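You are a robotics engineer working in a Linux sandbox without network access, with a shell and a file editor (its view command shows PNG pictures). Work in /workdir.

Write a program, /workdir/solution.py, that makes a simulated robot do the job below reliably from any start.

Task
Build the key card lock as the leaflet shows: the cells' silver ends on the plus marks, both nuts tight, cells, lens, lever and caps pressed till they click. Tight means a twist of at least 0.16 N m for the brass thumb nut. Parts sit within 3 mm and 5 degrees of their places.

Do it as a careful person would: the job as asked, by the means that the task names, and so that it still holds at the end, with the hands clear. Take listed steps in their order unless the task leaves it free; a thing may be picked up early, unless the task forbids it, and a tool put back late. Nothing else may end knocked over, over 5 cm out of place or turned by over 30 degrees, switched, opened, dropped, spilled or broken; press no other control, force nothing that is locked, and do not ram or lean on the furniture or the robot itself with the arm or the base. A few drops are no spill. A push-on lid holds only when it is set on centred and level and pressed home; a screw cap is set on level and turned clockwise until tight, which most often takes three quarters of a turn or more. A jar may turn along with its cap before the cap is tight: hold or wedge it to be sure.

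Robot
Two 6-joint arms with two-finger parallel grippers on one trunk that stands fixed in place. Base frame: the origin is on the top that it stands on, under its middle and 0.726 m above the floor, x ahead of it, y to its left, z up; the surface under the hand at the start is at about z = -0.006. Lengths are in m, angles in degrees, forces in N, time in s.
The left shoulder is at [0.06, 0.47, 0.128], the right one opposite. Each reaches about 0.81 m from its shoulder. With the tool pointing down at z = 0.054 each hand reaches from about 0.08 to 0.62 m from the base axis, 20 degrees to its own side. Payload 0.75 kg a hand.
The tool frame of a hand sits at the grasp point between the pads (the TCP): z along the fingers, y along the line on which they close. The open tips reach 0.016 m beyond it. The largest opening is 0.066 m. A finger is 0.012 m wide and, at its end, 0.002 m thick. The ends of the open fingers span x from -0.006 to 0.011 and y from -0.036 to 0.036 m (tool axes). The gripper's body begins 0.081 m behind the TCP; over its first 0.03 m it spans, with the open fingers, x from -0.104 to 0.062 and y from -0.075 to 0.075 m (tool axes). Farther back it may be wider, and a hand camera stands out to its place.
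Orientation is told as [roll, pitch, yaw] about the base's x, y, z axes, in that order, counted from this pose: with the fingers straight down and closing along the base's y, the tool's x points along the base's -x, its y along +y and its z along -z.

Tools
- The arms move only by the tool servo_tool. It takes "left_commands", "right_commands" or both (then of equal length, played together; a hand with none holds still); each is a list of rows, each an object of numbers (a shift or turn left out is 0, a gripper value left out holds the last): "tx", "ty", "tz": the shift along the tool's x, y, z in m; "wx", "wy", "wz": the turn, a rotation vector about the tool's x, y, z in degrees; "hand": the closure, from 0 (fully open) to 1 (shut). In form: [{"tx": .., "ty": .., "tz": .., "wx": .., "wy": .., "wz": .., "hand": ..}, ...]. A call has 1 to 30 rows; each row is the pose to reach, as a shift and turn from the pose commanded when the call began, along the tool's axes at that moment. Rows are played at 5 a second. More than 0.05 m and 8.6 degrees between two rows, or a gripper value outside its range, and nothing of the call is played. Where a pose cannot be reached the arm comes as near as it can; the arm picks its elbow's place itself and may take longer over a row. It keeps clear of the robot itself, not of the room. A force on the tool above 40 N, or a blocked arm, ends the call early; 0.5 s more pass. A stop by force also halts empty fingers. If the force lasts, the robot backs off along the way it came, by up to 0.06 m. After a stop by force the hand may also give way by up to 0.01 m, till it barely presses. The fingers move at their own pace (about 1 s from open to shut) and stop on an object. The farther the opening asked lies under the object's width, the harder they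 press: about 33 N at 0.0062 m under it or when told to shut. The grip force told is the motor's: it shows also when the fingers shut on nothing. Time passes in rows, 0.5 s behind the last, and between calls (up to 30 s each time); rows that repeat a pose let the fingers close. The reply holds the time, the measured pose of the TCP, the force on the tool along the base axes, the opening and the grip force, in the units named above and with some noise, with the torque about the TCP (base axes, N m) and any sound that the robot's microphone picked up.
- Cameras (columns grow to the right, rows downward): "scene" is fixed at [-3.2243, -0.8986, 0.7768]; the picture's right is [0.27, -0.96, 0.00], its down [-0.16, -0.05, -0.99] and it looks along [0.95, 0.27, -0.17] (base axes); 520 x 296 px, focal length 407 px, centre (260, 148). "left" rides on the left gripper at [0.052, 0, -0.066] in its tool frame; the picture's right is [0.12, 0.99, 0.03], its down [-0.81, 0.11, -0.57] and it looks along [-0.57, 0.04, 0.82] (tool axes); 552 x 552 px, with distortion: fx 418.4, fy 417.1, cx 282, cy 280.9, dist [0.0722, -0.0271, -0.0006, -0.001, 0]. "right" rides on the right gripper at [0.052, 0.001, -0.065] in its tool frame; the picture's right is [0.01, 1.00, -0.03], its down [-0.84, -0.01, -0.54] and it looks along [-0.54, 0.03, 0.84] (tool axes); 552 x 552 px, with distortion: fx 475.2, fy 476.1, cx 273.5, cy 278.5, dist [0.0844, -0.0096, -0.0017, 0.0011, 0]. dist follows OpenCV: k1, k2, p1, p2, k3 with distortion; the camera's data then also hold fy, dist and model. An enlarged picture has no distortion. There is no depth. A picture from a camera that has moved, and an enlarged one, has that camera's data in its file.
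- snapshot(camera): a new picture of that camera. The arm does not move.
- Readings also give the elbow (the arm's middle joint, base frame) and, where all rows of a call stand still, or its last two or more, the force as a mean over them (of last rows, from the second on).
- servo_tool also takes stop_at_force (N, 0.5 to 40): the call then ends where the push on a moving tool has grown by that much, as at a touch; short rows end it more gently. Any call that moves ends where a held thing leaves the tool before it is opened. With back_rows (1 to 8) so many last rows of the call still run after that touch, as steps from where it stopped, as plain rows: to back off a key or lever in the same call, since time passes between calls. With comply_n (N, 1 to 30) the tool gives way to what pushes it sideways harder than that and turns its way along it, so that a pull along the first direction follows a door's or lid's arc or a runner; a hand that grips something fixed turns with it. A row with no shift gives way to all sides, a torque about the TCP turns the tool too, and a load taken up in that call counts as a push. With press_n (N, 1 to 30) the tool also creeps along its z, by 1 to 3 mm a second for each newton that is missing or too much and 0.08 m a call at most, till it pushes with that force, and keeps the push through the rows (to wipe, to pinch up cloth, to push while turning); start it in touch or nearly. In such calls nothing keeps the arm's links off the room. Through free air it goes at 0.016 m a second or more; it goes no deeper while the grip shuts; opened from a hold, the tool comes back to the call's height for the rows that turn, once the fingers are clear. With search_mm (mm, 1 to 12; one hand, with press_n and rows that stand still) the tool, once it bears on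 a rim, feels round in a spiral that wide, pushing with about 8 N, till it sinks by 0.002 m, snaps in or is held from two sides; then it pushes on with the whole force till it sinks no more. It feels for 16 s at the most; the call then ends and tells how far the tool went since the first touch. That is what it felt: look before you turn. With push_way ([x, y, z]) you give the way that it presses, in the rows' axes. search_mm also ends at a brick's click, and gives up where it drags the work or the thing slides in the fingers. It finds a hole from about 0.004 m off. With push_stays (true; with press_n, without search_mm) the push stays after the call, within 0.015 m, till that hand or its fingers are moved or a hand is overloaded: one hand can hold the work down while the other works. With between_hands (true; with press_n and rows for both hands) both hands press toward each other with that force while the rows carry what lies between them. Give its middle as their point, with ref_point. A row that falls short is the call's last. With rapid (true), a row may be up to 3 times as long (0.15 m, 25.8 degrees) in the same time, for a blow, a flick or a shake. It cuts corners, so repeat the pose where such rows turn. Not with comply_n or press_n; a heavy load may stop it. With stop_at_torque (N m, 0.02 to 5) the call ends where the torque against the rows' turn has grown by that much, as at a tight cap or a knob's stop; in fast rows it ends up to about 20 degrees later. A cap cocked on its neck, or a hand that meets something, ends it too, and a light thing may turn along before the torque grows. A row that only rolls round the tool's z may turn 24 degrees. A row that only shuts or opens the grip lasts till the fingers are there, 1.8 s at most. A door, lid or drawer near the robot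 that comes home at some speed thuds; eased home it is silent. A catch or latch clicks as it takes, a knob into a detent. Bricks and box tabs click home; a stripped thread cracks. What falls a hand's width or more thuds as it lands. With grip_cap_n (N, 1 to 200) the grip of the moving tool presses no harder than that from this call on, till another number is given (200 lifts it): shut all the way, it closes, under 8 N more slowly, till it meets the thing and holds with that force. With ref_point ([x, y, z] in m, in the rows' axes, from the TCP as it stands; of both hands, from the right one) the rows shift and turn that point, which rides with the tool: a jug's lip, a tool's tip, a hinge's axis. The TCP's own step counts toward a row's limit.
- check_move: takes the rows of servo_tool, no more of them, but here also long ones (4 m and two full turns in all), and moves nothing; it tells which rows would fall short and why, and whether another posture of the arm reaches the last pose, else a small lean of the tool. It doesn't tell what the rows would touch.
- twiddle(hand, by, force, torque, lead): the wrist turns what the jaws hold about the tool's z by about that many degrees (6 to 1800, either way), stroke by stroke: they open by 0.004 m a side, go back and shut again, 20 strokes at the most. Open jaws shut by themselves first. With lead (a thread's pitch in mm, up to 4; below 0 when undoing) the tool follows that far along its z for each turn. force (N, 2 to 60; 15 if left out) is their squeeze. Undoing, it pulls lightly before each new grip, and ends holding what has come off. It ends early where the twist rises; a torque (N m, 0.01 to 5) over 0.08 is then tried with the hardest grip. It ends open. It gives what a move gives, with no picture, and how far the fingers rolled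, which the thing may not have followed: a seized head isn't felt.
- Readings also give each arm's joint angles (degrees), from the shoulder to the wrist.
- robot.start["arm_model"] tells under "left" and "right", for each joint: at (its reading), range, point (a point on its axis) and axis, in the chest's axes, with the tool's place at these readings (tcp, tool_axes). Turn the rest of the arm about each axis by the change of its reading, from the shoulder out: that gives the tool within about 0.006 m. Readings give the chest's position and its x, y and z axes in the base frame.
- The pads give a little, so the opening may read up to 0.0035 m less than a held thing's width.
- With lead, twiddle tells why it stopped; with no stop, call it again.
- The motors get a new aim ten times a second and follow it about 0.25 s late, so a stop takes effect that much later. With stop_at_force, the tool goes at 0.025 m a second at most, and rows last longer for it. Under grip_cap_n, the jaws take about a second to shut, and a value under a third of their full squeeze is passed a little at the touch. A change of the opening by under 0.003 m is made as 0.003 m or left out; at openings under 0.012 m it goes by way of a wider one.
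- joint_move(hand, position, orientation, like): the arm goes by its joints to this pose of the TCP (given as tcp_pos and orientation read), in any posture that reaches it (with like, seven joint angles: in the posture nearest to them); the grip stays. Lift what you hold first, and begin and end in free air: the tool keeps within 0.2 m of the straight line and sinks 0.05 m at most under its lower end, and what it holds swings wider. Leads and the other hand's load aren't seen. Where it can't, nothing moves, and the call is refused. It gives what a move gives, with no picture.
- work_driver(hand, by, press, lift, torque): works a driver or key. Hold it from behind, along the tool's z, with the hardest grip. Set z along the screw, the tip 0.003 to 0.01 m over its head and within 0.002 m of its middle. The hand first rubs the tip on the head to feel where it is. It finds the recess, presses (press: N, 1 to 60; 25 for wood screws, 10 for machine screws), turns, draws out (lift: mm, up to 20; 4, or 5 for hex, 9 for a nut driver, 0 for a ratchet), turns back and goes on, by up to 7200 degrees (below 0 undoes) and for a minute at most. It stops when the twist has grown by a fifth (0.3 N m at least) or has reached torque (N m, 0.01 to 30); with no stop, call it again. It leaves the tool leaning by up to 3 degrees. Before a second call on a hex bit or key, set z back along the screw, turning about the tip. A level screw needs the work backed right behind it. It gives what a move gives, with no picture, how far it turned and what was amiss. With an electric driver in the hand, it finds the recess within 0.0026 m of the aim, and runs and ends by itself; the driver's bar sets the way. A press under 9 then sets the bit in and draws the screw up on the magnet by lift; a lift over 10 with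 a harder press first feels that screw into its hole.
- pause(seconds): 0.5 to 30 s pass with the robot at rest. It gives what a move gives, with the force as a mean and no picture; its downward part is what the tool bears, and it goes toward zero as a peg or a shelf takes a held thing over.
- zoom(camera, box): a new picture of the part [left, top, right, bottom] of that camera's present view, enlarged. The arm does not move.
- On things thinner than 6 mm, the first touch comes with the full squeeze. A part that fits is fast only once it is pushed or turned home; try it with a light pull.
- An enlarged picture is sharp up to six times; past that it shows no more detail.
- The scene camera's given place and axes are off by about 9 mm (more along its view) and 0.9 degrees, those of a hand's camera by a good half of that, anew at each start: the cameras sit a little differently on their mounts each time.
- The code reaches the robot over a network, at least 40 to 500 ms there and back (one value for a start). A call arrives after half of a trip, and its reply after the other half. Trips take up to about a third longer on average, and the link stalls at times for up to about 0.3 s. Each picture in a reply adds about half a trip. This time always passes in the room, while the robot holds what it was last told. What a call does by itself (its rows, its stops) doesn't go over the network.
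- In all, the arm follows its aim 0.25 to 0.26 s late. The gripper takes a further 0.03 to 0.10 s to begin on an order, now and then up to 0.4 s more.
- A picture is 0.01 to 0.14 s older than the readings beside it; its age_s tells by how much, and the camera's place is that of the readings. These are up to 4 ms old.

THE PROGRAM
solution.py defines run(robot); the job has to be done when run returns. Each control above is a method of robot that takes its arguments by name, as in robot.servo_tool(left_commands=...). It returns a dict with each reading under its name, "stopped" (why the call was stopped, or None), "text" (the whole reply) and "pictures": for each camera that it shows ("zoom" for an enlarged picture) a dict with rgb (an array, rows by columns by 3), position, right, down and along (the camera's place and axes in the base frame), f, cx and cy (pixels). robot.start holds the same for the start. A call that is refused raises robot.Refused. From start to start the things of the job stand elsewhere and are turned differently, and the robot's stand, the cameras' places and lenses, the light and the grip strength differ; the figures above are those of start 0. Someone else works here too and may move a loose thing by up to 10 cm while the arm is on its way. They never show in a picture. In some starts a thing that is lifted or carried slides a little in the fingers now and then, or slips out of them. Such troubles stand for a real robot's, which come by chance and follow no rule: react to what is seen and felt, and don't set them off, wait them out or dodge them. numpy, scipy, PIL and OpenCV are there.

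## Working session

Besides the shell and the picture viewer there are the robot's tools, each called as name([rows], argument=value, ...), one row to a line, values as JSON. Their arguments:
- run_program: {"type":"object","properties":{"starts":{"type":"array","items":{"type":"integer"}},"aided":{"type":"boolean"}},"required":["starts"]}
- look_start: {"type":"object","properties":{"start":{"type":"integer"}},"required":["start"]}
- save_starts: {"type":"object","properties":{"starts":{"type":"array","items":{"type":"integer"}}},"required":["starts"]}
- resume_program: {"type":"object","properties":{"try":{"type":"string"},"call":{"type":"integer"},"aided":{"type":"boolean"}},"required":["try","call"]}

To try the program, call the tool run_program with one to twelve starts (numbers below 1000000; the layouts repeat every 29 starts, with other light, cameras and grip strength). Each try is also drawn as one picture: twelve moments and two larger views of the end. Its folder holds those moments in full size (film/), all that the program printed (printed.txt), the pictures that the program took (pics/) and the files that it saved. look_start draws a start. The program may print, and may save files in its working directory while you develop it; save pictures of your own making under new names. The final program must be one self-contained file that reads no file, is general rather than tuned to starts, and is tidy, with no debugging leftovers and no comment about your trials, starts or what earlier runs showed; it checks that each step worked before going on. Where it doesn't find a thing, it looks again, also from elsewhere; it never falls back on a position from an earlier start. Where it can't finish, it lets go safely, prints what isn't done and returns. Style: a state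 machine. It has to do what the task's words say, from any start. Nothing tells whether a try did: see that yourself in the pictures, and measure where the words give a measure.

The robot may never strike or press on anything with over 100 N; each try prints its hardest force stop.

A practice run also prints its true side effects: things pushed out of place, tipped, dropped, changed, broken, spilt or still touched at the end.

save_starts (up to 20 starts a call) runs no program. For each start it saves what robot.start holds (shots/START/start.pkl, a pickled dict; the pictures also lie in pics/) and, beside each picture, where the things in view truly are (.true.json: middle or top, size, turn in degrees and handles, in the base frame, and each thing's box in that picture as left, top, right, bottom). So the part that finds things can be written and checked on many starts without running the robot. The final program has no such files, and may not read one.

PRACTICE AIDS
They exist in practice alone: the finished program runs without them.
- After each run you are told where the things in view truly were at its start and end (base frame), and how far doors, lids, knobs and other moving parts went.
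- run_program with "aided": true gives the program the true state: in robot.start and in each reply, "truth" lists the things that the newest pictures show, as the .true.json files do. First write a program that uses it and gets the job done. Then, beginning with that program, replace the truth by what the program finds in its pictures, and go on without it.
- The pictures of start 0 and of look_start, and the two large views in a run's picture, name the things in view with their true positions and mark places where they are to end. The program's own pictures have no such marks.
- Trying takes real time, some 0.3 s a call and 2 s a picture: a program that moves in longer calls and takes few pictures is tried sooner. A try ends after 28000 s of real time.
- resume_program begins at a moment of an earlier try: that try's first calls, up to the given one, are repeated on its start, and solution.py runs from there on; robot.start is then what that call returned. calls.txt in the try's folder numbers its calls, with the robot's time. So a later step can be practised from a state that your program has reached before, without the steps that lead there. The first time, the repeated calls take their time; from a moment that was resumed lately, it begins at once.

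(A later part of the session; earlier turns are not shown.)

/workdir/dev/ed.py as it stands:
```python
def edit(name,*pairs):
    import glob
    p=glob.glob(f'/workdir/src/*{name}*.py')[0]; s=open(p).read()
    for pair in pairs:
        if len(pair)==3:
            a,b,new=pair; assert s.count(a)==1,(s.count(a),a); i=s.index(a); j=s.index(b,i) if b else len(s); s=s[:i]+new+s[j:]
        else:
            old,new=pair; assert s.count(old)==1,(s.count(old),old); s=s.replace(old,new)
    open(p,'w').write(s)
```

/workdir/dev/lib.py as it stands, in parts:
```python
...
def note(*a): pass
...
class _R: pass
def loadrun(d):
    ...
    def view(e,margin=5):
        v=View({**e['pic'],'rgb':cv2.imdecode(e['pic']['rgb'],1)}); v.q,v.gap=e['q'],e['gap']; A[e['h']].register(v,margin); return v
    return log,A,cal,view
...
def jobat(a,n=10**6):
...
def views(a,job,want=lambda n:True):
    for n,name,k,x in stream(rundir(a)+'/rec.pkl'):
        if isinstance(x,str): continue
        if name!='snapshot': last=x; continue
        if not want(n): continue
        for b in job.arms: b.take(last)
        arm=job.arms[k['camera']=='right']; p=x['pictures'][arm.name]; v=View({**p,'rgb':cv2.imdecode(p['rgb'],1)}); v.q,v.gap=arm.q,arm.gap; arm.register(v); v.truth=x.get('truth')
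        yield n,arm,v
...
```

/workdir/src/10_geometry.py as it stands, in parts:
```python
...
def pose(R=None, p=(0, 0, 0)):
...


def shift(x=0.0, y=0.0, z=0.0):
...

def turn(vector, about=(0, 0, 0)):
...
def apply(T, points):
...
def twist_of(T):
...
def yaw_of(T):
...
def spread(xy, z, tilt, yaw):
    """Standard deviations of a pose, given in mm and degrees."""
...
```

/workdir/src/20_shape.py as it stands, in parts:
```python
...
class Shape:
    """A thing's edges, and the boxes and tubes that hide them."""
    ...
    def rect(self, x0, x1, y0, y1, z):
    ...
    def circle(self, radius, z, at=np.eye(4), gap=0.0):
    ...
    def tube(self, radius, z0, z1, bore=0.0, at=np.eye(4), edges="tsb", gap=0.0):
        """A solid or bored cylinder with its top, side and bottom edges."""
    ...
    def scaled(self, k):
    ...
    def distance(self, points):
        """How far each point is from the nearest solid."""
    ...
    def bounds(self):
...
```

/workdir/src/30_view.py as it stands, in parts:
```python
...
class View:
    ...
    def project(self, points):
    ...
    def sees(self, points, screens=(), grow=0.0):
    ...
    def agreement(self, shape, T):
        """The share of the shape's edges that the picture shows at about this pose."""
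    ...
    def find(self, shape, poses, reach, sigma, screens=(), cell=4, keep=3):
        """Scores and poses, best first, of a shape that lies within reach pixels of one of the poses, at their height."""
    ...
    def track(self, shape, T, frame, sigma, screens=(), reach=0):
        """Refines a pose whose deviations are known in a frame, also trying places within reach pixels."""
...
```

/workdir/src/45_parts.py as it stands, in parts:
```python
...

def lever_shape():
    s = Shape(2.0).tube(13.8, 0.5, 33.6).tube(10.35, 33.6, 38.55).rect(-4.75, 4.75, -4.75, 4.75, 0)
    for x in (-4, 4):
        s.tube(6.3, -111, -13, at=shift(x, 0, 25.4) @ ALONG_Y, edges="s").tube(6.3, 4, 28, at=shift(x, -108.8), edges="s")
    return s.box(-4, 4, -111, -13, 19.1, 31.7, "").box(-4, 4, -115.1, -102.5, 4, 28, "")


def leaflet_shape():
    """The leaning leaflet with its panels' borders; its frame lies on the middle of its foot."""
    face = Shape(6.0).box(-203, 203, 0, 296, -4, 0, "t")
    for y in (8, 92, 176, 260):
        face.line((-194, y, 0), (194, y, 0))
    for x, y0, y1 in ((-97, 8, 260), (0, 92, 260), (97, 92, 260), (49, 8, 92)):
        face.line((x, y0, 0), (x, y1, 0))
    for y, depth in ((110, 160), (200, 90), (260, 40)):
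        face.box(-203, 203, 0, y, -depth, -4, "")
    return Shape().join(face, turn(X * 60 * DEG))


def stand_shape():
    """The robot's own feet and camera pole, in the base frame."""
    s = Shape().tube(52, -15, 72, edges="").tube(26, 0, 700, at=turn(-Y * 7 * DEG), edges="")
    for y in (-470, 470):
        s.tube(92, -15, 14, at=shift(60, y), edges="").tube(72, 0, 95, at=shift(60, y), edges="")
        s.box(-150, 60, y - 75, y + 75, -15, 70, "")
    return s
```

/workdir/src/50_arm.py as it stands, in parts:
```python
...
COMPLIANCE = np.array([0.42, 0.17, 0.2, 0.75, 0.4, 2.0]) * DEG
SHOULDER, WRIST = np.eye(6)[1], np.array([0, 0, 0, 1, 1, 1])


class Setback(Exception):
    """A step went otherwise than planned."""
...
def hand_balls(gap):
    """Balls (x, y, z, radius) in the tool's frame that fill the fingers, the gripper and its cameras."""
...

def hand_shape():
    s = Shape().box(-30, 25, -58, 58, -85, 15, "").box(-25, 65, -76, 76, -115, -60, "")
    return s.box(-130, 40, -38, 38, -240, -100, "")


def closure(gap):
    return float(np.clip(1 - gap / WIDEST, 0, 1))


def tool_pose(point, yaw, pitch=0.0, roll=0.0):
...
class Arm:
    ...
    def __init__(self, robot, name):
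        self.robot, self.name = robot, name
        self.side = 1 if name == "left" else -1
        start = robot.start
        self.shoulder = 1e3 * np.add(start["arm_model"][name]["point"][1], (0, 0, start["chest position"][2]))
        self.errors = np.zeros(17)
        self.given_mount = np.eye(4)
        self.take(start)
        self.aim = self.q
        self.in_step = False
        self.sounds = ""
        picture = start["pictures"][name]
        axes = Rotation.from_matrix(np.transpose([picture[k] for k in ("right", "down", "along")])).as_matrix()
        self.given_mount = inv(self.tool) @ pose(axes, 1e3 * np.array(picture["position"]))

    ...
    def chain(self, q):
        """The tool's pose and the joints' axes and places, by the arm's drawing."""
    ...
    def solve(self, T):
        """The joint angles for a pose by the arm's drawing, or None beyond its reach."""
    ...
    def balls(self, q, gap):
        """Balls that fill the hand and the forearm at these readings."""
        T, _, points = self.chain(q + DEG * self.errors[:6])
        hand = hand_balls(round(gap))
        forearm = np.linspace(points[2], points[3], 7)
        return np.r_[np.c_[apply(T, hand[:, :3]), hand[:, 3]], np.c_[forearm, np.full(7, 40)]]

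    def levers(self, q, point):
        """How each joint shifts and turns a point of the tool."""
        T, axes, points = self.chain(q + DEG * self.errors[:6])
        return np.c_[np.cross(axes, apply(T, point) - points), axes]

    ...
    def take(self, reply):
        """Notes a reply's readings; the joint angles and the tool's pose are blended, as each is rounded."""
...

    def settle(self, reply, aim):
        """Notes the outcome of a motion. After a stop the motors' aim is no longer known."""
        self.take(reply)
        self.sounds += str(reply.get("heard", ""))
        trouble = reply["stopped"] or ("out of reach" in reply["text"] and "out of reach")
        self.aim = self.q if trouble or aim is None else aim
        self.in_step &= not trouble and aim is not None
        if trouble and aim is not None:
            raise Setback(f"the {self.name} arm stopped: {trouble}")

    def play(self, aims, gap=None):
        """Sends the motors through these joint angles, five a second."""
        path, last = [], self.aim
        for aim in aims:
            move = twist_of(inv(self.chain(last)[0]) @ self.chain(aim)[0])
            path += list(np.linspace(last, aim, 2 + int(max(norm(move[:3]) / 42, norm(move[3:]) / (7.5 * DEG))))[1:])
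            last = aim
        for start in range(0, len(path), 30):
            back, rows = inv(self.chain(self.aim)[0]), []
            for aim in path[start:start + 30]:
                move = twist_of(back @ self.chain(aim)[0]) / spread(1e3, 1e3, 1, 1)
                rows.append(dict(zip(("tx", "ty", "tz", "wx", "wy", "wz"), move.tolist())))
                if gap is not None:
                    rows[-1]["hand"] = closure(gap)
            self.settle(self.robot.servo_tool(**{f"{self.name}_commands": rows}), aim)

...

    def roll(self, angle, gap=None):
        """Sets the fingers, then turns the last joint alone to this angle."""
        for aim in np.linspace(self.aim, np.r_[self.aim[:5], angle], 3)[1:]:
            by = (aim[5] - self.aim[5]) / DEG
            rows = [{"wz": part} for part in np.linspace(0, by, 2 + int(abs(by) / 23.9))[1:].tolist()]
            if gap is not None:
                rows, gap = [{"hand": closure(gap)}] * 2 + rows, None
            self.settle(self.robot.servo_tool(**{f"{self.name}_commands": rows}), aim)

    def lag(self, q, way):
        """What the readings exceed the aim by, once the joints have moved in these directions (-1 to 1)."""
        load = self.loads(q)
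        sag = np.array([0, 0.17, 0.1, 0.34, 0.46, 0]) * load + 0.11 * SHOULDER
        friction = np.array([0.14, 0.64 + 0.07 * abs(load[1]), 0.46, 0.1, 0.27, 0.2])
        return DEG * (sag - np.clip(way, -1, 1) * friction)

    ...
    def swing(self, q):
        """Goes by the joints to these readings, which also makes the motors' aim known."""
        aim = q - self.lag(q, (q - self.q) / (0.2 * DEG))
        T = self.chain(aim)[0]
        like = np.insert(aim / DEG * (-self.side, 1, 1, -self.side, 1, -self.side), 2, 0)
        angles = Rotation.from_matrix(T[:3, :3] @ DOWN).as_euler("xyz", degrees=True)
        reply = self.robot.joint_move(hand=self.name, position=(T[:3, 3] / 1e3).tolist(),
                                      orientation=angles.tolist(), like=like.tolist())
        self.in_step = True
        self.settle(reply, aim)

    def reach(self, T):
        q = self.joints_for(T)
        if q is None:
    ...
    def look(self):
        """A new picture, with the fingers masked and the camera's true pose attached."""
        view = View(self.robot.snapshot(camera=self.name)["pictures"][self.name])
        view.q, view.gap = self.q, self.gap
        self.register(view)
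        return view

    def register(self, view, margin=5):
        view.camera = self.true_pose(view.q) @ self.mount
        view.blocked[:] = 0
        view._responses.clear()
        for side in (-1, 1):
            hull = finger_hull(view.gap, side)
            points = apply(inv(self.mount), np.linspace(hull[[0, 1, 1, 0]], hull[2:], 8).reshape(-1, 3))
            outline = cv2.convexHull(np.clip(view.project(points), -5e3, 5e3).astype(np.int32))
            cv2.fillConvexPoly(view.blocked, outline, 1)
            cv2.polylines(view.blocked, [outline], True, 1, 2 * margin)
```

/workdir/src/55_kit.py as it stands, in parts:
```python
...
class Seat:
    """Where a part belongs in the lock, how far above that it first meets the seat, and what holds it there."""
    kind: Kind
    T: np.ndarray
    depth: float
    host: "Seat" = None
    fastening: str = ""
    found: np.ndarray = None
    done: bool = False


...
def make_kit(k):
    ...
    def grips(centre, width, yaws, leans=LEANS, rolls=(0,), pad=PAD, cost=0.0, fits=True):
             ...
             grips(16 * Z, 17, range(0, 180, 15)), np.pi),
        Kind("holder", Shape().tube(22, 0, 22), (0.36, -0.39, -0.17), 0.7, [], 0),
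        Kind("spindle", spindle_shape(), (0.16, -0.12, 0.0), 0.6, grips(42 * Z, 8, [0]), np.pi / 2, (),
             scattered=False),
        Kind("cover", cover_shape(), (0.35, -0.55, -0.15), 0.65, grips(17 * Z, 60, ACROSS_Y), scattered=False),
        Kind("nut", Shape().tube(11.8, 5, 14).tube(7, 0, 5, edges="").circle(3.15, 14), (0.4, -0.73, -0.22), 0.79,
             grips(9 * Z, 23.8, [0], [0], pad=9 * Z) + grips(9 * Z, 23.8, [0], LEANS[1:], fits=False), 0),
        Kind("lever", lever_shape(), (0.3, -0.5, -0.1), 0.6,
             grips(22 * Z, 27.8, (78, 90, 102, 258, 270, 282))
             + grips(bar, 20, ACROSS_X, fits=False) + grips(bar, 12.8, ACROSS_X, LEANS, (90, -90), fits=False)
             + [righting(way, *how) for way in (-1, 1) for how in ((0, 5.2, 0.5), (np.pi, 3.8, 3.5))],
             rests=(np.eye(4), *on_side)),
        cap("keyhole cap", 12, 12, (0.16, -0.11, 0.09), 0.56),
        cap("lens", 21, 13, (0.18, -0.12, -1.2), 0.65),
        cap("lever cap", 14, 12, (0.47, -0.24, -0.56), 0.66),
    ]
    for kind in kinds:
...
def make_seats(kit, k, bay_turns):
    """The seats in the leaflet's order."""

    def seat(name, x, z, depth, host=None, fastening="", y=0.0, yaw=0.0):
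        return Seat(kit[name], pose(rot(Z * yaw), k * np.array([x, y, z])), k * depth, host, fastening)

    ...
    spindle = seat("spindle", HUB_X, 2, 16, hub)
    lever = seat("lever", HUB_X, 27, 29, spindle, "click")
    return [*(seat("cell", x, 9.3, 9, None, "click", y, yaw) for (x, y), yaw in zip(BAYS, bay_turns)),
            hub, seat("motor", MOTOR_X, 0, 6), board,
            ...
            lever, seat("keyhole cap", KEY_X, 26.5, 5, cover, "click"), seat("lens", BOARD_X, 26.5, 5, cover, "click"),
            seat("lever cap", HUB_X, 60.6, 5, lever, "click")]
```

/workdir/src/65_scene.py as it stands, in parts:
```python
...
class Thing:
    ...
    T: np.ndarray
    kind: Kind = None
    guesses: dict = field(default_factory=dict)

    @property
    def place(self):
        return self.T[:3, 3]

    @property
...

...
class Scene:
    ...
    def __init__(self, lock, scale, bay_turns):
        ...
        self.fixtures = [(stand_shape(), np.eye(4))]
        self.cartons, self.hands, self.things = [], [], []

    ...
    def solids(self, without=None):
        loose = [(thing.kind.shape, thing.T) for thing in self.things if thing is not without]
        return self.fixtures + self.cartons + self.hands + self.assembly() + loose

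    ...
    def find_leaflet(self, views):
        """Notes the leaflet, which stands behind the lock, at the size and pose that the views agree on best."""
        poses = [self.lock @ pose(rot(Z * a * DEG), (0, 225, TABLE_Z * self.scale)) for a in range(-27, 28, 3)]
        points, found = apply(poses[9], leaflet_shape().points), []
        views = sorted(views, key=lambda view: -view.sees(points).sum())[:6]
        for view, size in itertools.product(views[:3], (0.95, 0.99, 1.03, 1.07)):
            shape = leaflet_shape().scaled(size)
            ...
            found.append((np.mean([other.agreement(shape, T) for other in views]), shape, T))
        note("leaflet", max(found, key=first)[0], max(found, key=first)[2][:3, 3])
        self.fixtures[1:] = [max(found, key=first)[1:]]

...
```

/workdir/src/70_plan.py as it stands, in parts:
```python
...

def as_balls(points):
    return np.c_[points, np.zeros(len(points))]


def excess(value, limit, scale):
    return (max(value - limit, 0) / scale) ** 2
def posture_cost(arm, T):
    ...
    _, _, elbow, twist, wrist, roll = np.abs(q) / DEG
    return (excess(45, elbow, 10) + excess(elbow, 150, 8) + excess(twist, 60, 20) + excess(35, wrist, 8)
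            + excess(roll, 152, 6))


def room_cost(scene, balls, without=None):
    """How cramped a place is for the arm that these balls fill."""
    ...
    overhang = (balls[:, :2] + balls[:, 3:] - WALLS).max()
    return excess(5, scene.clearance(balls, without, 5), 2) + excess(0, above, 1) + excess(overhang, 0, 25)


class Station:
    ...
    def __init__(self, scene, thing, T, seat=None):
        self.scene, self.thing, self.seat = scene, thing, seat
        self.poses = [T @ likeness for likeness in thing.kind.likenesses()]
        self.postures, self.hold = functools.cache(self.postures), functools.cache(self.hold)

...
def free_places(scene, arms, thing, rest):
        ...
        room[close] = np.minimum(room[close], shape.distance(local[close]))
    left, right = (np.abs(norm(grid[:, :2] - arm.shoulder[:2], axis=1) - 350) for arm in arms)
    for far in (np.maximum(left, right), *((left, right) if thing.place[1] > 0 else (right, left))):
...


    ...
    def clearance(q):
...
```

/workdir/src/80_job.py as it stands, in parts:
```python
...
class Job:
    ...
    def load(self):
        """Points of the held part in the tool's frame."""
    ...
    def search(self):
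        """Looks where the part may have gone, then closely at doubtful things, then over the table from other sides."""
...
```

View /workdir/view/a.png

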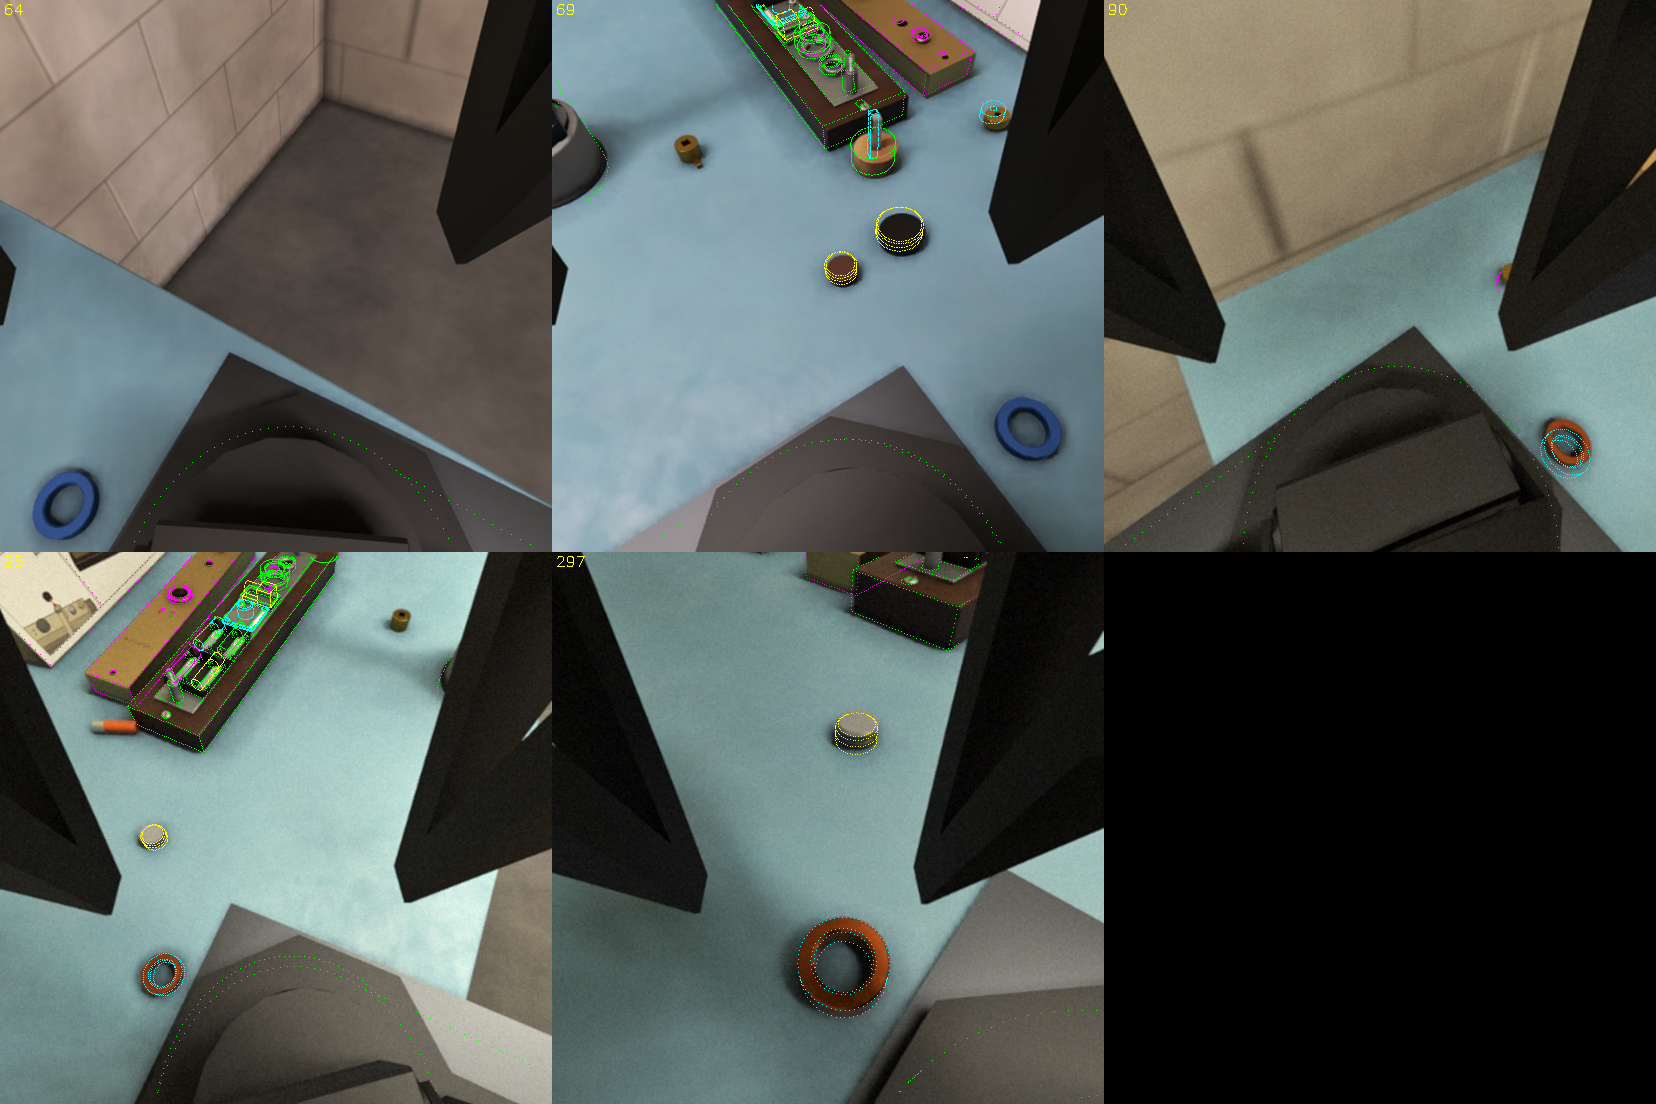

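```bash
cat > /workdir/solution.py <<'E'
import sys
sys.path.insert(0,'/workdir/dev')
from lib import *
def run(robot):
    arm=Arm(robot,'left'); out=[]
    Arm(robot,'right').swing(arm.solve(tool_pose((250,440,230),0)))
    def probe(tag,TT):
        back=inv(arm.chain(arm.aim)[0])
        rows=[dict(zip(("tx","ty","tz","wx","wy","wz"),(twist_of(back@T)/spread(1e3,1e3,1,1)).tolist())) for T in TT]
        try: r=robot.check_move(left_commands=rows); r={k:v for k,v in r.items() if k!='pictures'}
        except robot.Refused as e: r={'text':'REF '+str(e)}
        out.append((tag,TT,r))
    arm.swing(arm.solve(tool_pose((280,400,120),0)))
    for az in (0,-20,-45,-90):
        for z in (15,70):
            for yaw,lean in ((0,0),(90,0),(45,0),(0,15),(0,30),(150,0)):
                d=rot(Z*az*DEG)@X
                probe(('base',az,z,yaw,lean),[tool_pose((*(arm.shoulder+d*r)[:2],z),(az+yaw)*DEG,lean*DEG) for r in range(220,100,-4)])
    arm.swing(arm.solve(tool_pose((200,100,120),0)))
    for az in (0,45,90):
        for yaw,lean in ((0,0),(90,0),(180,0),(45,0),(0,20)):
            d=rot(Z*az*DEG)@X
            probe(('pole',az,15,yaw,lean),[tool_pose((*(d*r)[:2],15),(az-yaw)*DEG,lean*DEG) for r in range(160,40,-4)])
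    pickle.dump(out,open('probe.pkl','wb'))
E
```

```text
(no output)
```

run_program(starts=[23])

```text
start 23: the program ran to its end; ended at 29 s after 66 calls; force stops 0; side effects: none; picture: runs/020_start23/film.png
truly, at the start (base frame, m): lock motor middle [0.514, -0.3, 0.007], turned -111.0 degrees; lock cover middle [0.394, 0.027, 0.015], turned -91.0 degrees; orange lock cell middle [0.579, 0.306, 0.005], turned -2.0 degrees; orange lock cell middle [0.37, 0.23, 0.005], turned 21.0 degrees; brass thumb nut middle [0.389, -0.208, 0.005], turned -26.0 degrees; door lever middle [0.392, -0.287, 0.009], turned -176.0 degrees; card lock leaflet middle [0.586, -0.039, 0.135], turned -91.0 degrees
truly, at the end (base frame, m): lock motor middle [0.514, -0.3, 0.007], turned -111.0 degrees; spring ring middle [0.207, -0.441, 0.004], turned -11.0 degrees; key cylinder middle [0.412, -0.36, 0.009], turned 98.0 degrees; lock cover middle [0.394, 0.027, 0.015], turned -91.0 degrees; orange lock cell middle [0.579, 0.306, 0.005], turned -2.0 degrees; orange lock cell middle [0.37, 0.23, 0.005], turned 21.0 degrees; carton of blank cards middle [0.487, -0.479, 0.03], turned -46.0 degrees; card lock leaflet middle [0.586, -0.039, 0.135], turned -91.0 degrees
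```

```bash
cd /workdir/dev; python - <<'E'
import pickle
o=pickle.load(open('/workdir/runs/020_start23/probe.pkl','rb'))
for i in (0,4,48): print(o[i][0],o[i][2].keys(),o[i][2]['text'][:900])
E
```

```text
('base', 0, 15, 0, 0) dict_keys(['stopped', 'text', 'left hand would fall short']) left hand would fall short: row 18, 19, 20, 21, 22, 23, 24, 25, 26, 27, 28, 29, 30 (row 18: the arm would meet the robot's body; short by 0.007 m and 0.0 degrees; no clear posture reaches the last pose from here)
('base', 0, 15, 0, 30) dict_keys(['stopped', 'text', 'left hand would fall short']) left hand would fall short: row 28, 29, 30 (row 28: the arm would meet the robot's body; short by 0.004 m and 0.0 degrees; no clear posture reaches the last pose from here)
('pole', 0, 15, 0, 0) dict_keys(['stopped', 'text', 'left hand would fall short']) left hand would fall short: row 20, 21, 22, 23, 24, 25, 26, 27, 28, 29, 30 (row 20: the arm would meet the robot's body; short by 0.006 m and 0.0 degrees; no clear posture reaches the last pose from here)
```

```bash
cd /workdir/dev; python - <<'E'
from lib import *
import re
o=pickle.load(open('/workdir/runs/020_start23/probe.pkl','rb'))
for tag,TT,r in o:
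    m=re.search(r'\(row (\d+): ([^;]*);',r['text']); c=(60,470) if tag[0]=='base' else (0,0)
    if not m: print(tag,r['text'][:60]); continue
    T=TT[int(m.group(1))-1]; H=hand_balls(66); B=apply(T,H[:,:3]); F=H[:,3]<10
    print(tag,'r=%.0f'%norm(T[:2,3]-c),m.group(2)[-14:],'finger r %.0f'%norm(B[F,:2]-c,axis=1).min(),'box %.0f'%np.abs(B[F,:2]-c).max(1).min(),'body r %.0f'%(norm(B[~F,:2]-c,axis=1)-H[~F,3]).min())
E
```

```text
('base', 0, 15, 0, 0) r=152 e robot's body finger r 131 box 127 body r 84
('base', 0, 15, 90, 0) r=168 e robot's body finger r 111 box 111 body r 84
('base', 0, 15, 45, 0) r=168 e robot's body finger r 112 box 110 body r 99
('base', 0, 15, 0, 15) r=120 e robot's body finger r 112 box 107 body r 75
('base', 0, 15, 0, 30) r=112 e robot's body finger r 102 box 97 body r 89
('base', 0, 15, 150, 0) r=156 e robot's body finger r 105 box 99 body r 46
('base', 0, 70, 0, 0) r=120 e robot's body finger r 101 box 95 body r 52
('base', 0, 70, 90, 0) r=152 e robot's body finger r 95 box 95 body r 68
('base', 0, 70, 45, 0) r=152 e robot's body finger r 97 box 94 body r 84
('base', 0, 70, 0, 15) r=120 e robot's body finger r 112 box 107 body r 75
('base', 0, 70, 0, 30) r=124 e robot's body finger r 114 box 109 body r 101
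('base', 0, 70, 150, 0) r=140 e robot's body finger r 89 box 83 body r 34
('base', -20, 15, 0, 0) r=136 e robot's body finger r 116 box 89 body r 68
('base', -20, 15, 90, 0) r=172 e robot's body finger r 115 box 100 body r 88
('base', -20, 15, 45, 0) r=164 e robot's body finger r 108 box 107 body r 95
('base', -20, 15, 0, 15) r=120 e robot's body finger r 112 box 86 body r 75
('base', -20, 15, 0, 30) r=112 e robot's body finger r 102 box 79 body r 89
('base', -20, 15, 150, 0) r=160 e robot's body finger r 108 box 86 body r 49
('base', -20, 70, 0, 0) r=120 e robot's body finger r 101 box 75 body r 52
('base', -20, 70, 90, 0) r=160 e robot's body finger r 103 box 88 body r 76
('base', -20, 70, 45, 0) r=144 e robot's body finger r 89 box 89 body r 76
('base', -20, 70, 0, 15) r=120 e robot's body finger r 112 box 86 body r 75
('base', -20, 70, 0, 30) r=124 e robot's body finger r 114 box 90 body r 101
('base', -20, 70, 150, 0) r=144 e robot's body finger r 93 box 71 body r 37
('base', -45, 15, 0, 0) r=132 e robot's body finger r 112 box 99 body r 64
('base', -45, 15, 90, 0) r=172 e robot's body finger r 115 box 85 body r 88
('base', -45, 15, 45, 0) r=172 e robot's body finger r 116 box 97 body r 103
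('base', -45, 15, 0, 15) r=120 e robot's body finger r 112 box 99 body r 75
('base', -45, 15, 0, 30) r=112 e robot's body finger r 102 box 92 body r 89
('base', -45, 15, 150, 0) r=148 e robot's body finger r 97 box 82 body r 40
('base', -45, 70, 0, 0) r=120 e robot's body finger r 101 box 91 body r 52
('base', -45, 70, 90, 0) r=160 e robot's body finger r 103 box 77 body r 76
('base', -45, 70, 45, 0) r=156 e robot's body finger r 101 box 85 body r 88
('base', -45, 70, 0, 15) r=120 e robot's body finger r 112 box 99 body r 75
('base', -45, 70, 0, 30) r=124 e robot's body finger r 114 box 100 body r 101
('base', -45, 70, 150, 0) r=132 e robot's body finger r 82 box 70 body r 29
('base', -90, 15, 0, 0) r=156 e robot's body finger r 135 box 131 body r 88
('base', -90, 15, 90, 0) r=180 e robot's body finger r 123 box 123 body r 96
('base', -90, 15, 45, 0) r=156 e robot's body finger r 101 box 98 body r 88
('base', -90, 15, 0, 15) r=116 e robot's body finger r 108 box 103 body r 71
('base', -90, 15, 0, 30) r=108 e robot's body finger r 98 box 93 body r 85
('base', -90, 15, 150, 0) r=156 e robot's body finger r 105 box 99 body r 46
('base', -90, 70, 0, 0) r=120 e robot's body finger r 101 box 95 body r 52
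('base', -90, 70, 90, 0) r=156 e robot's body finger r 99 box 99 body r 72
('base', -90, 70, 45, 0) r=136 e robot's body finger r 81 box 78 body r 69
('base', -90, 70, 0, 15) r=116 e robot's body finger r 108 box 103 body r 71
('base', -90, 70, 0, 30) r=120 e robot's body finger r 110 box 105 body r 97
('base', -90, 70, 150, 0) r=140 e robot's body finger r 89 box 83 body r 34
('pole', 0, 15, 0, 0) r=84 e robot's body finger r 68 box 59 body r 16
('pole', 0, 15, 90, 0) r=104 e robot's body finger r 47 box 47 body r 21
('pole', 0, 15, 180, 0) r=160  the shoulder) finger r 132 box 127 body r 26
('pole', 0, 15, 45, 0) r=96 e robot's body finger r 44 box 38 body r 35
('pole', 0, 15, 0, 20) r=44 e robot's body finger r 45 box 33 body r 6
('pole', 45, 15, 0, 0) r=88 e robot's body finger r 71 box 68 body r 20
('pole', 45, 15, 90, 0) r=104 e robot's body finger r 47 box 37 body r 21
('pole', 45, 15, 180, 0) r=120 e robot's body finger r 93 box 85 body r -11
('pole', 45, 15, 45, 0) r=96 e robot's body finger r 44 box 43 body r 35
('pole', 45, 15, 0, 20) r=52 e robot's body finger r 50 box 50 body r 14
('pole', 90, 15, 0, 0) r=160  the shoulder) finger r 139 box 135 body r 92
('pole', 90, 15, 90, 0) r=104 e robot's body finger r 47 box 47 body r 21
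('pole', 90, 15, 180, 0) r=128 e robot's body finger r 101 box 95 body r -5
('pole', 90, 15, 45, 0) r=96 e robot's body finger r 44 box 38 body r 35
('pole', 90, 15, 0, 20) r=160  the shoulder) finger r 150 box 146 body r 122
```

```bash
cd /workdir/dev; cat > e.py <<'E'
from ed import edit
edit('45_parts',("def lever_shape","def leaflet_shape",'''def lever_shape():
    s = Shape(2.0).tube(13.9, 0.5, 33.5).tube(10.8, 33.5, 38, edges="ts").tube(9.8, 33.5, 39, edges="t")
    for x in (-3.3, 3.3):
        s.tube(6.4, -111, -13, at=shift(x, 0, 25.45) @ ALONG_Y, edges="s")
        s.tube(6.4, 4, 28, at=shift(x, -108.8), edges="s")
    s.box(-3.3, 3.3, -111, -13, 19.1, 31.8, "").box(-3.3, 3.3, -115.2, -102.4, 4, 28, "")
    return s.rect(-4.75, 4.75, -4.75, 4.75, 0)


'''),
("face = Shape(6.0).box(-203, 203, 0, 296, -4, 0, \"t\")","face = Shape(6.0).box(-207, 207, -3, 300, -4, 0, \"\").rect(-203, 203, 0, 296, 0)"),
("def stand_shape","",'''def stand_shape():
    """The robot's own feet and camera pole, in the base frame."""
    s = Shape().tube(52, -15, 72, edges="").tube(26, 0, 700, at=turn(-Y * 7 * DEG), edges="")
    for y in (-470, 470):
        s.tube(92, -15, 14, at=shift(60, y), edges="").tube(72, 0, 95, at=shift(60, y), edges="")
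        s.box(-150, 60, y - 75, y + 75, -15, 70, "")
    return s


def keep_out_shape():
    """The room round its feet that the robot does not move a hand into."""
    s = Shape()
    for y in (-470, 470):
        s.tube(112, -15, 55, at=shift(60, y), edges="").tube(80, 0, 110, at=shift(60, y), edges="")
    return s


'''))
edit('55_kit',('grips(22 * Z, 27.8, (78, 90, 102, 258, 270, 282))','grips(22 * Z, 27.8, (258, 270, 282)) + grips(22 * Z, 27.8, (78, 90, 102), cost=4)'),
('seat("lever", HUB_X, 27, 29,','seat("lever", HUB_X, 26.5, 29.5,'),('HUB_X, 60.6, 5','HUB_X, 60.5, 5'),
('''    found: np.ndarray = None
    done''','''    found: np.ndarray = None
    fastened: bool = False
    done'''))
edit('50_arm',('''        self.in_step = False
        self.sounds = ""
''','''        self.sounds = ""
        self.shunned = []
        self.other = None
'''),
('''    def settle(self, reply, aim):''','''    def play(self''','''    def settle(self, reply, aim, expected=None):
        """Notes the outcome of a motion, and tells whether the expected stop ended it."""
        self.take(reply)
        self.sounds += str(reply.get("heard", ""))
        stop = reply["stopped"] or next((words for words in SHORTFALLS if words in reply["text"]), None)
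        self.aim = self.q if stop else aim
        if stop and not (expected and expected in stop):
            raise Setback(f"the {self.name} arm stopped: {stop}")
        return bool(stop)

'''),
('''SHOULDER, WRIST = np.eye(6)[1], np.array([0, 0, 0, 1, 1, 1])
''','''SHOULDER = np.eye(6)[1]
SHORTFALLS = ("out of reach", "robot's body")
'''),
('''    def roll(self, angle, gap=None):''','''    def lag(self''','''    def roll(self, angle, pace=23.9, torque=None):
        """Turns the last joint alone to this angle, by pace degrees a row; tells whether the torque stopped it."""
        by = (angle - self.aim[5]) / DEG
        rows = [{"wz": part} for part in np.linspace(0, by, 2 + int(abs(by) / pace))[1:].tolist()]
        stop = {"stop_at_torque": torque} if torque else {}
        reply = self.robot.servo_tool(**{f"{self.name}_commands": rows}, **stop)
        return self.settle(reply, np.r_[self.aim[:5], angle], "torque")

'''),
('''        reply = self.robot.joint_move(hand=self.name, position=(T[:3, 3] / 1e3).tolist(),
                                      orientation=angles.tolist(), like=like.tolist())
        self.in_step = True
''','''        try:
            reply = self.robot.joint_move(hand=self.name, position=(T[:3, 3] / 1e3).tolist(),
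                                          orientation=angles.tolist(), like=like.tolist())
        except self.robot.Refused:
            self.shunned.append(q)
            raise
'''),
('''        """Balls that fill the hand and the forearm at these readings."""''','''    def levers''','''        """Balls that fill the hand and the forearm at these readings."""
        T, _, points = self.chain(q + DEG * self.errors[:6])
        hand = hand_balls(round(gap))
        return np.r_[np.c_[apply(T, hand[:, :3]), hand[:, 3]], as_balls(np.linspace(points[2], points[3], 7), 40)]

    def upper_arm(self, q):
        elbow = self.chain(q)[2][2]
        return as_balls(np.linspace(self.shoulder - 0.1 * (elbow - self.shoulder), elbow, 12), np.linspace(62, 45, 12))

'''),
("def hand_shape():","def closure",'''def as_balls(points, radius=0.0):
    return np.c_[points, np.broadcast_to(radius, len(points))]


'''),
('''        """A new picture, with the fingers masked and the camera's true pose attached."""''','''        """A new picture, with the fingers and arms masked and the camera's true pose attached."""'''),
('''        view.q, view.gap = self.q, self.gap
''','''        view.q, view.gap = self.q, self.gap
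        other = self.other
        view.limbs = np.r_[self.upper_arm(self.q), other.upper_arm(other.q), other.balls(other.q, other.gap)]
'''),
('''            cv2.polylines(view.blocked, [outline], True, 1, 2 * margin)
''','''            cv2.polylines(view.blocked, [outline], True, 1, 2 * margin)
        for centre, radius in zip(apply(inv(view.camera), view.limbs[:, :3]), view.limbs[:, 3] + 3):
            if centre[2] > max(radius, 0.82 * norm(centre[:2])):
                cv2.circle(view.blocked, view.project(centre).astype(int).tolist(),
                           int(radius * view.focal[0] / centre[2]), 1, -1)
'''))
edit('70_plan',('''def as_balls(points):
    return np.c_[points, np.zeros(len(points))]


''',''),
('''    return (excess(45, elbow, 10)''','''def room_cost''','''    shunned = sum(25 * np.exp(-excess(norm(q - other), 0, 15 * DEG)) for other in arm.shunned)
    return (excess(45, elbow, 10) + excess(elbow, 150, 8) + excess(twist, 60, 20) + excess(35, wrist, 8)
            + excess(roll, 152, 6) + shunned)


'''),
('''    return excess(5, scene.clearance(balls, without, 5), 2) + excess(0, above, 1) + excess(overhang, 0, 25)''',
'''    own_room = (scene.keep_out.distance(balls[:, :3]) - balls[:, 3]).min()
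    return (excess(5, scene.clearance(balls, without, 5), 2) + excess(0, above, 1) + excess(overhang, 0, 25)
            + excess(8, own_room, 5))'''),
('''    left, right = (np.abs(norm(grid''','''    room = np.minimum(room, scene.keep_out.distance(grid))
    left, right = (np.abs(norm(grid'''),
('''        self.scene, self.thing, self.seat = scene, thing, seat
''','''        self.scene, self.thing, self.seat = scene, thing, seat
'''))
edit('65_scene',('''        self.cartons, self.hands, self.things = [], [], []''','''        self.keep_out = keep_out_shape()
        self.cartons, self.things = [], []'''),
("self.cartons + self.hands +","self.cartons +"),
('''    guesses: dict = field(default_factory=dict)
''','''    guesses: dict = field(default_factory=dict)
    examined: bool = False
    perched: bool = False
'''),
('''        for view, size in itertools.product(views[:3], (0.95, 0.99, 1.03, 1.07)):''','''        note("leaflet"''','''        for view in views[:3]:
            rough = [view.find(leaflet_shape().scaled(size), poses, 130, spread(30, 3, 1, 5), cell=8, keep=2)[0]
                     for size in (0.98, 1.03, 1.08)]
            T = max(rough, key=first)[1]
            T = pose(rot(Z * yaw_of(T)), (*T[:2, 3], poses[0][2, 3]))
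            for size in np.arange(0.94, 1.13, 0.015):
                shape = leaflet_shape().scaled(size)
                _, fitted = view.find(shape, [T], 24, spread(15, 0.5, 0.3, 3), keep=1)[0]
                found.append((np.mean([other.agreement(shape, fitted) for other in views[:4]]), shape, fitted))
'''),
("(0, 225, TABLE_Z * self.scale))","(0, 225, TABLE_Z * self.scale + 3))"))
E
python e.py; cat > t_leaf.py <<'E'
from lib import *
for s in (0,15,23,28,34,35):
    job=jobat(f'16_{s}',150); sc=job.scene
    V=[v for n,a,v in views(f'16_{s}',job,lambda n:n<100)]
    t0=time.time(); sc.find_leaflet(V); S,T=sc.fixtures[1]
    V=sorted(V,key=lambda v:-v.sees(apply(T,S.points)).sum())
    print(s,T[:3,3],sc.table,S.bounds[1][0]*2*203/207,[round(v.agreement(S,T),2) for v in V[:4]],round(time.time()-t0),[twist_of(inv(T)@v.track(S,T,T,spread(15,5,2,3))[1])/spread(1,1,1,1) for v in V[:2]])
E
python - <<'E'
import re
s=open('lib.py').read()
s=s.replace("v.q,v.gap=arm.q,arm.gap; arm.register(v)","v.q,v.gap=arm.q,arm.gap; o=job.arms[arm.side>0]; v.limbs=np.r_[arm.upper_arm(arm.q),o.upper_arm(o.q),o.balls(o.q,o.gap)]; arm.register(v)")
s=s.replace("v.q,v.gap=e['q'],e['gap'];","v.q,v.gap=e['q'],e['gap']; v.limbs=A[e['h']].upper_arm(v.q);")
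open('lib.py','w').write(s)
E
python t_leaf.py
```

```text
0 [503.04  92.78  -1.2 ] -3.917660372307708 412.09000000000003 [0.6, 0.56, 0.84, 0.73] 1 [array([-6.33,  0.75, -2.44, -0.45,  0.06, -0.07]), array([ 3.42,  5.24, -2.61,  0.03,  0.19,  0.28])]
15 [512.49  44.9    2.78] -0.14745067454096983 412.09000000000003 [0.5, 0.43, 0.84, 0.7] 1 [array([-6.71,  8.69, -5.94, -1.41,  1.29,  1.02]), array([ 1.13,  4.3 , -2.94, -0.51,  0.98, -0.13])]
23 [485.76 -36.6    4.98] 1.4408818563405887 436.45000000000005 [0.44, 0.69, 0.78, 0.74] 1 [array([-2.61, -2.15, -2.06, -2.41, -1.01, -2.77]), array([-0.89, -0.93,  1.27, -0.01,  0.26,  0.18])]
28 [456.1    3.68  -3.75] -6.355882785375275 424.27 [0.52, 0.53, 0.79, 0.7] 1 [array([ 0.59,  4.42, -3.44, -0.07, -0.76, -0.38]), array([-6.62,  0.74, -0.85,  0.11, -0.35, -0.13])]
34 [514.14  35.11  -0.97] -4.006250079774478 393.81999999999994 [0.65, 0.66, 0.77, 0.66] 1 [array([ 0.2 , -0.85,  3.61, -0.47,  0.54,  0.59]), array([ 0.64, -1.44,  2.48, -0.14, -0.4 , -0.31])]
35 [464.11  94.55   4.89] 1.6653755207326597 412.09000000000003 [0.58, 0.43, 0.82, 0.49] 1 [array([ 0.45,  2.56,  0.24,  0.65,  0.  , -0.09]), array([3.13, 2.43, 2.82, 1.08, 0.48, 0.13])]
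```

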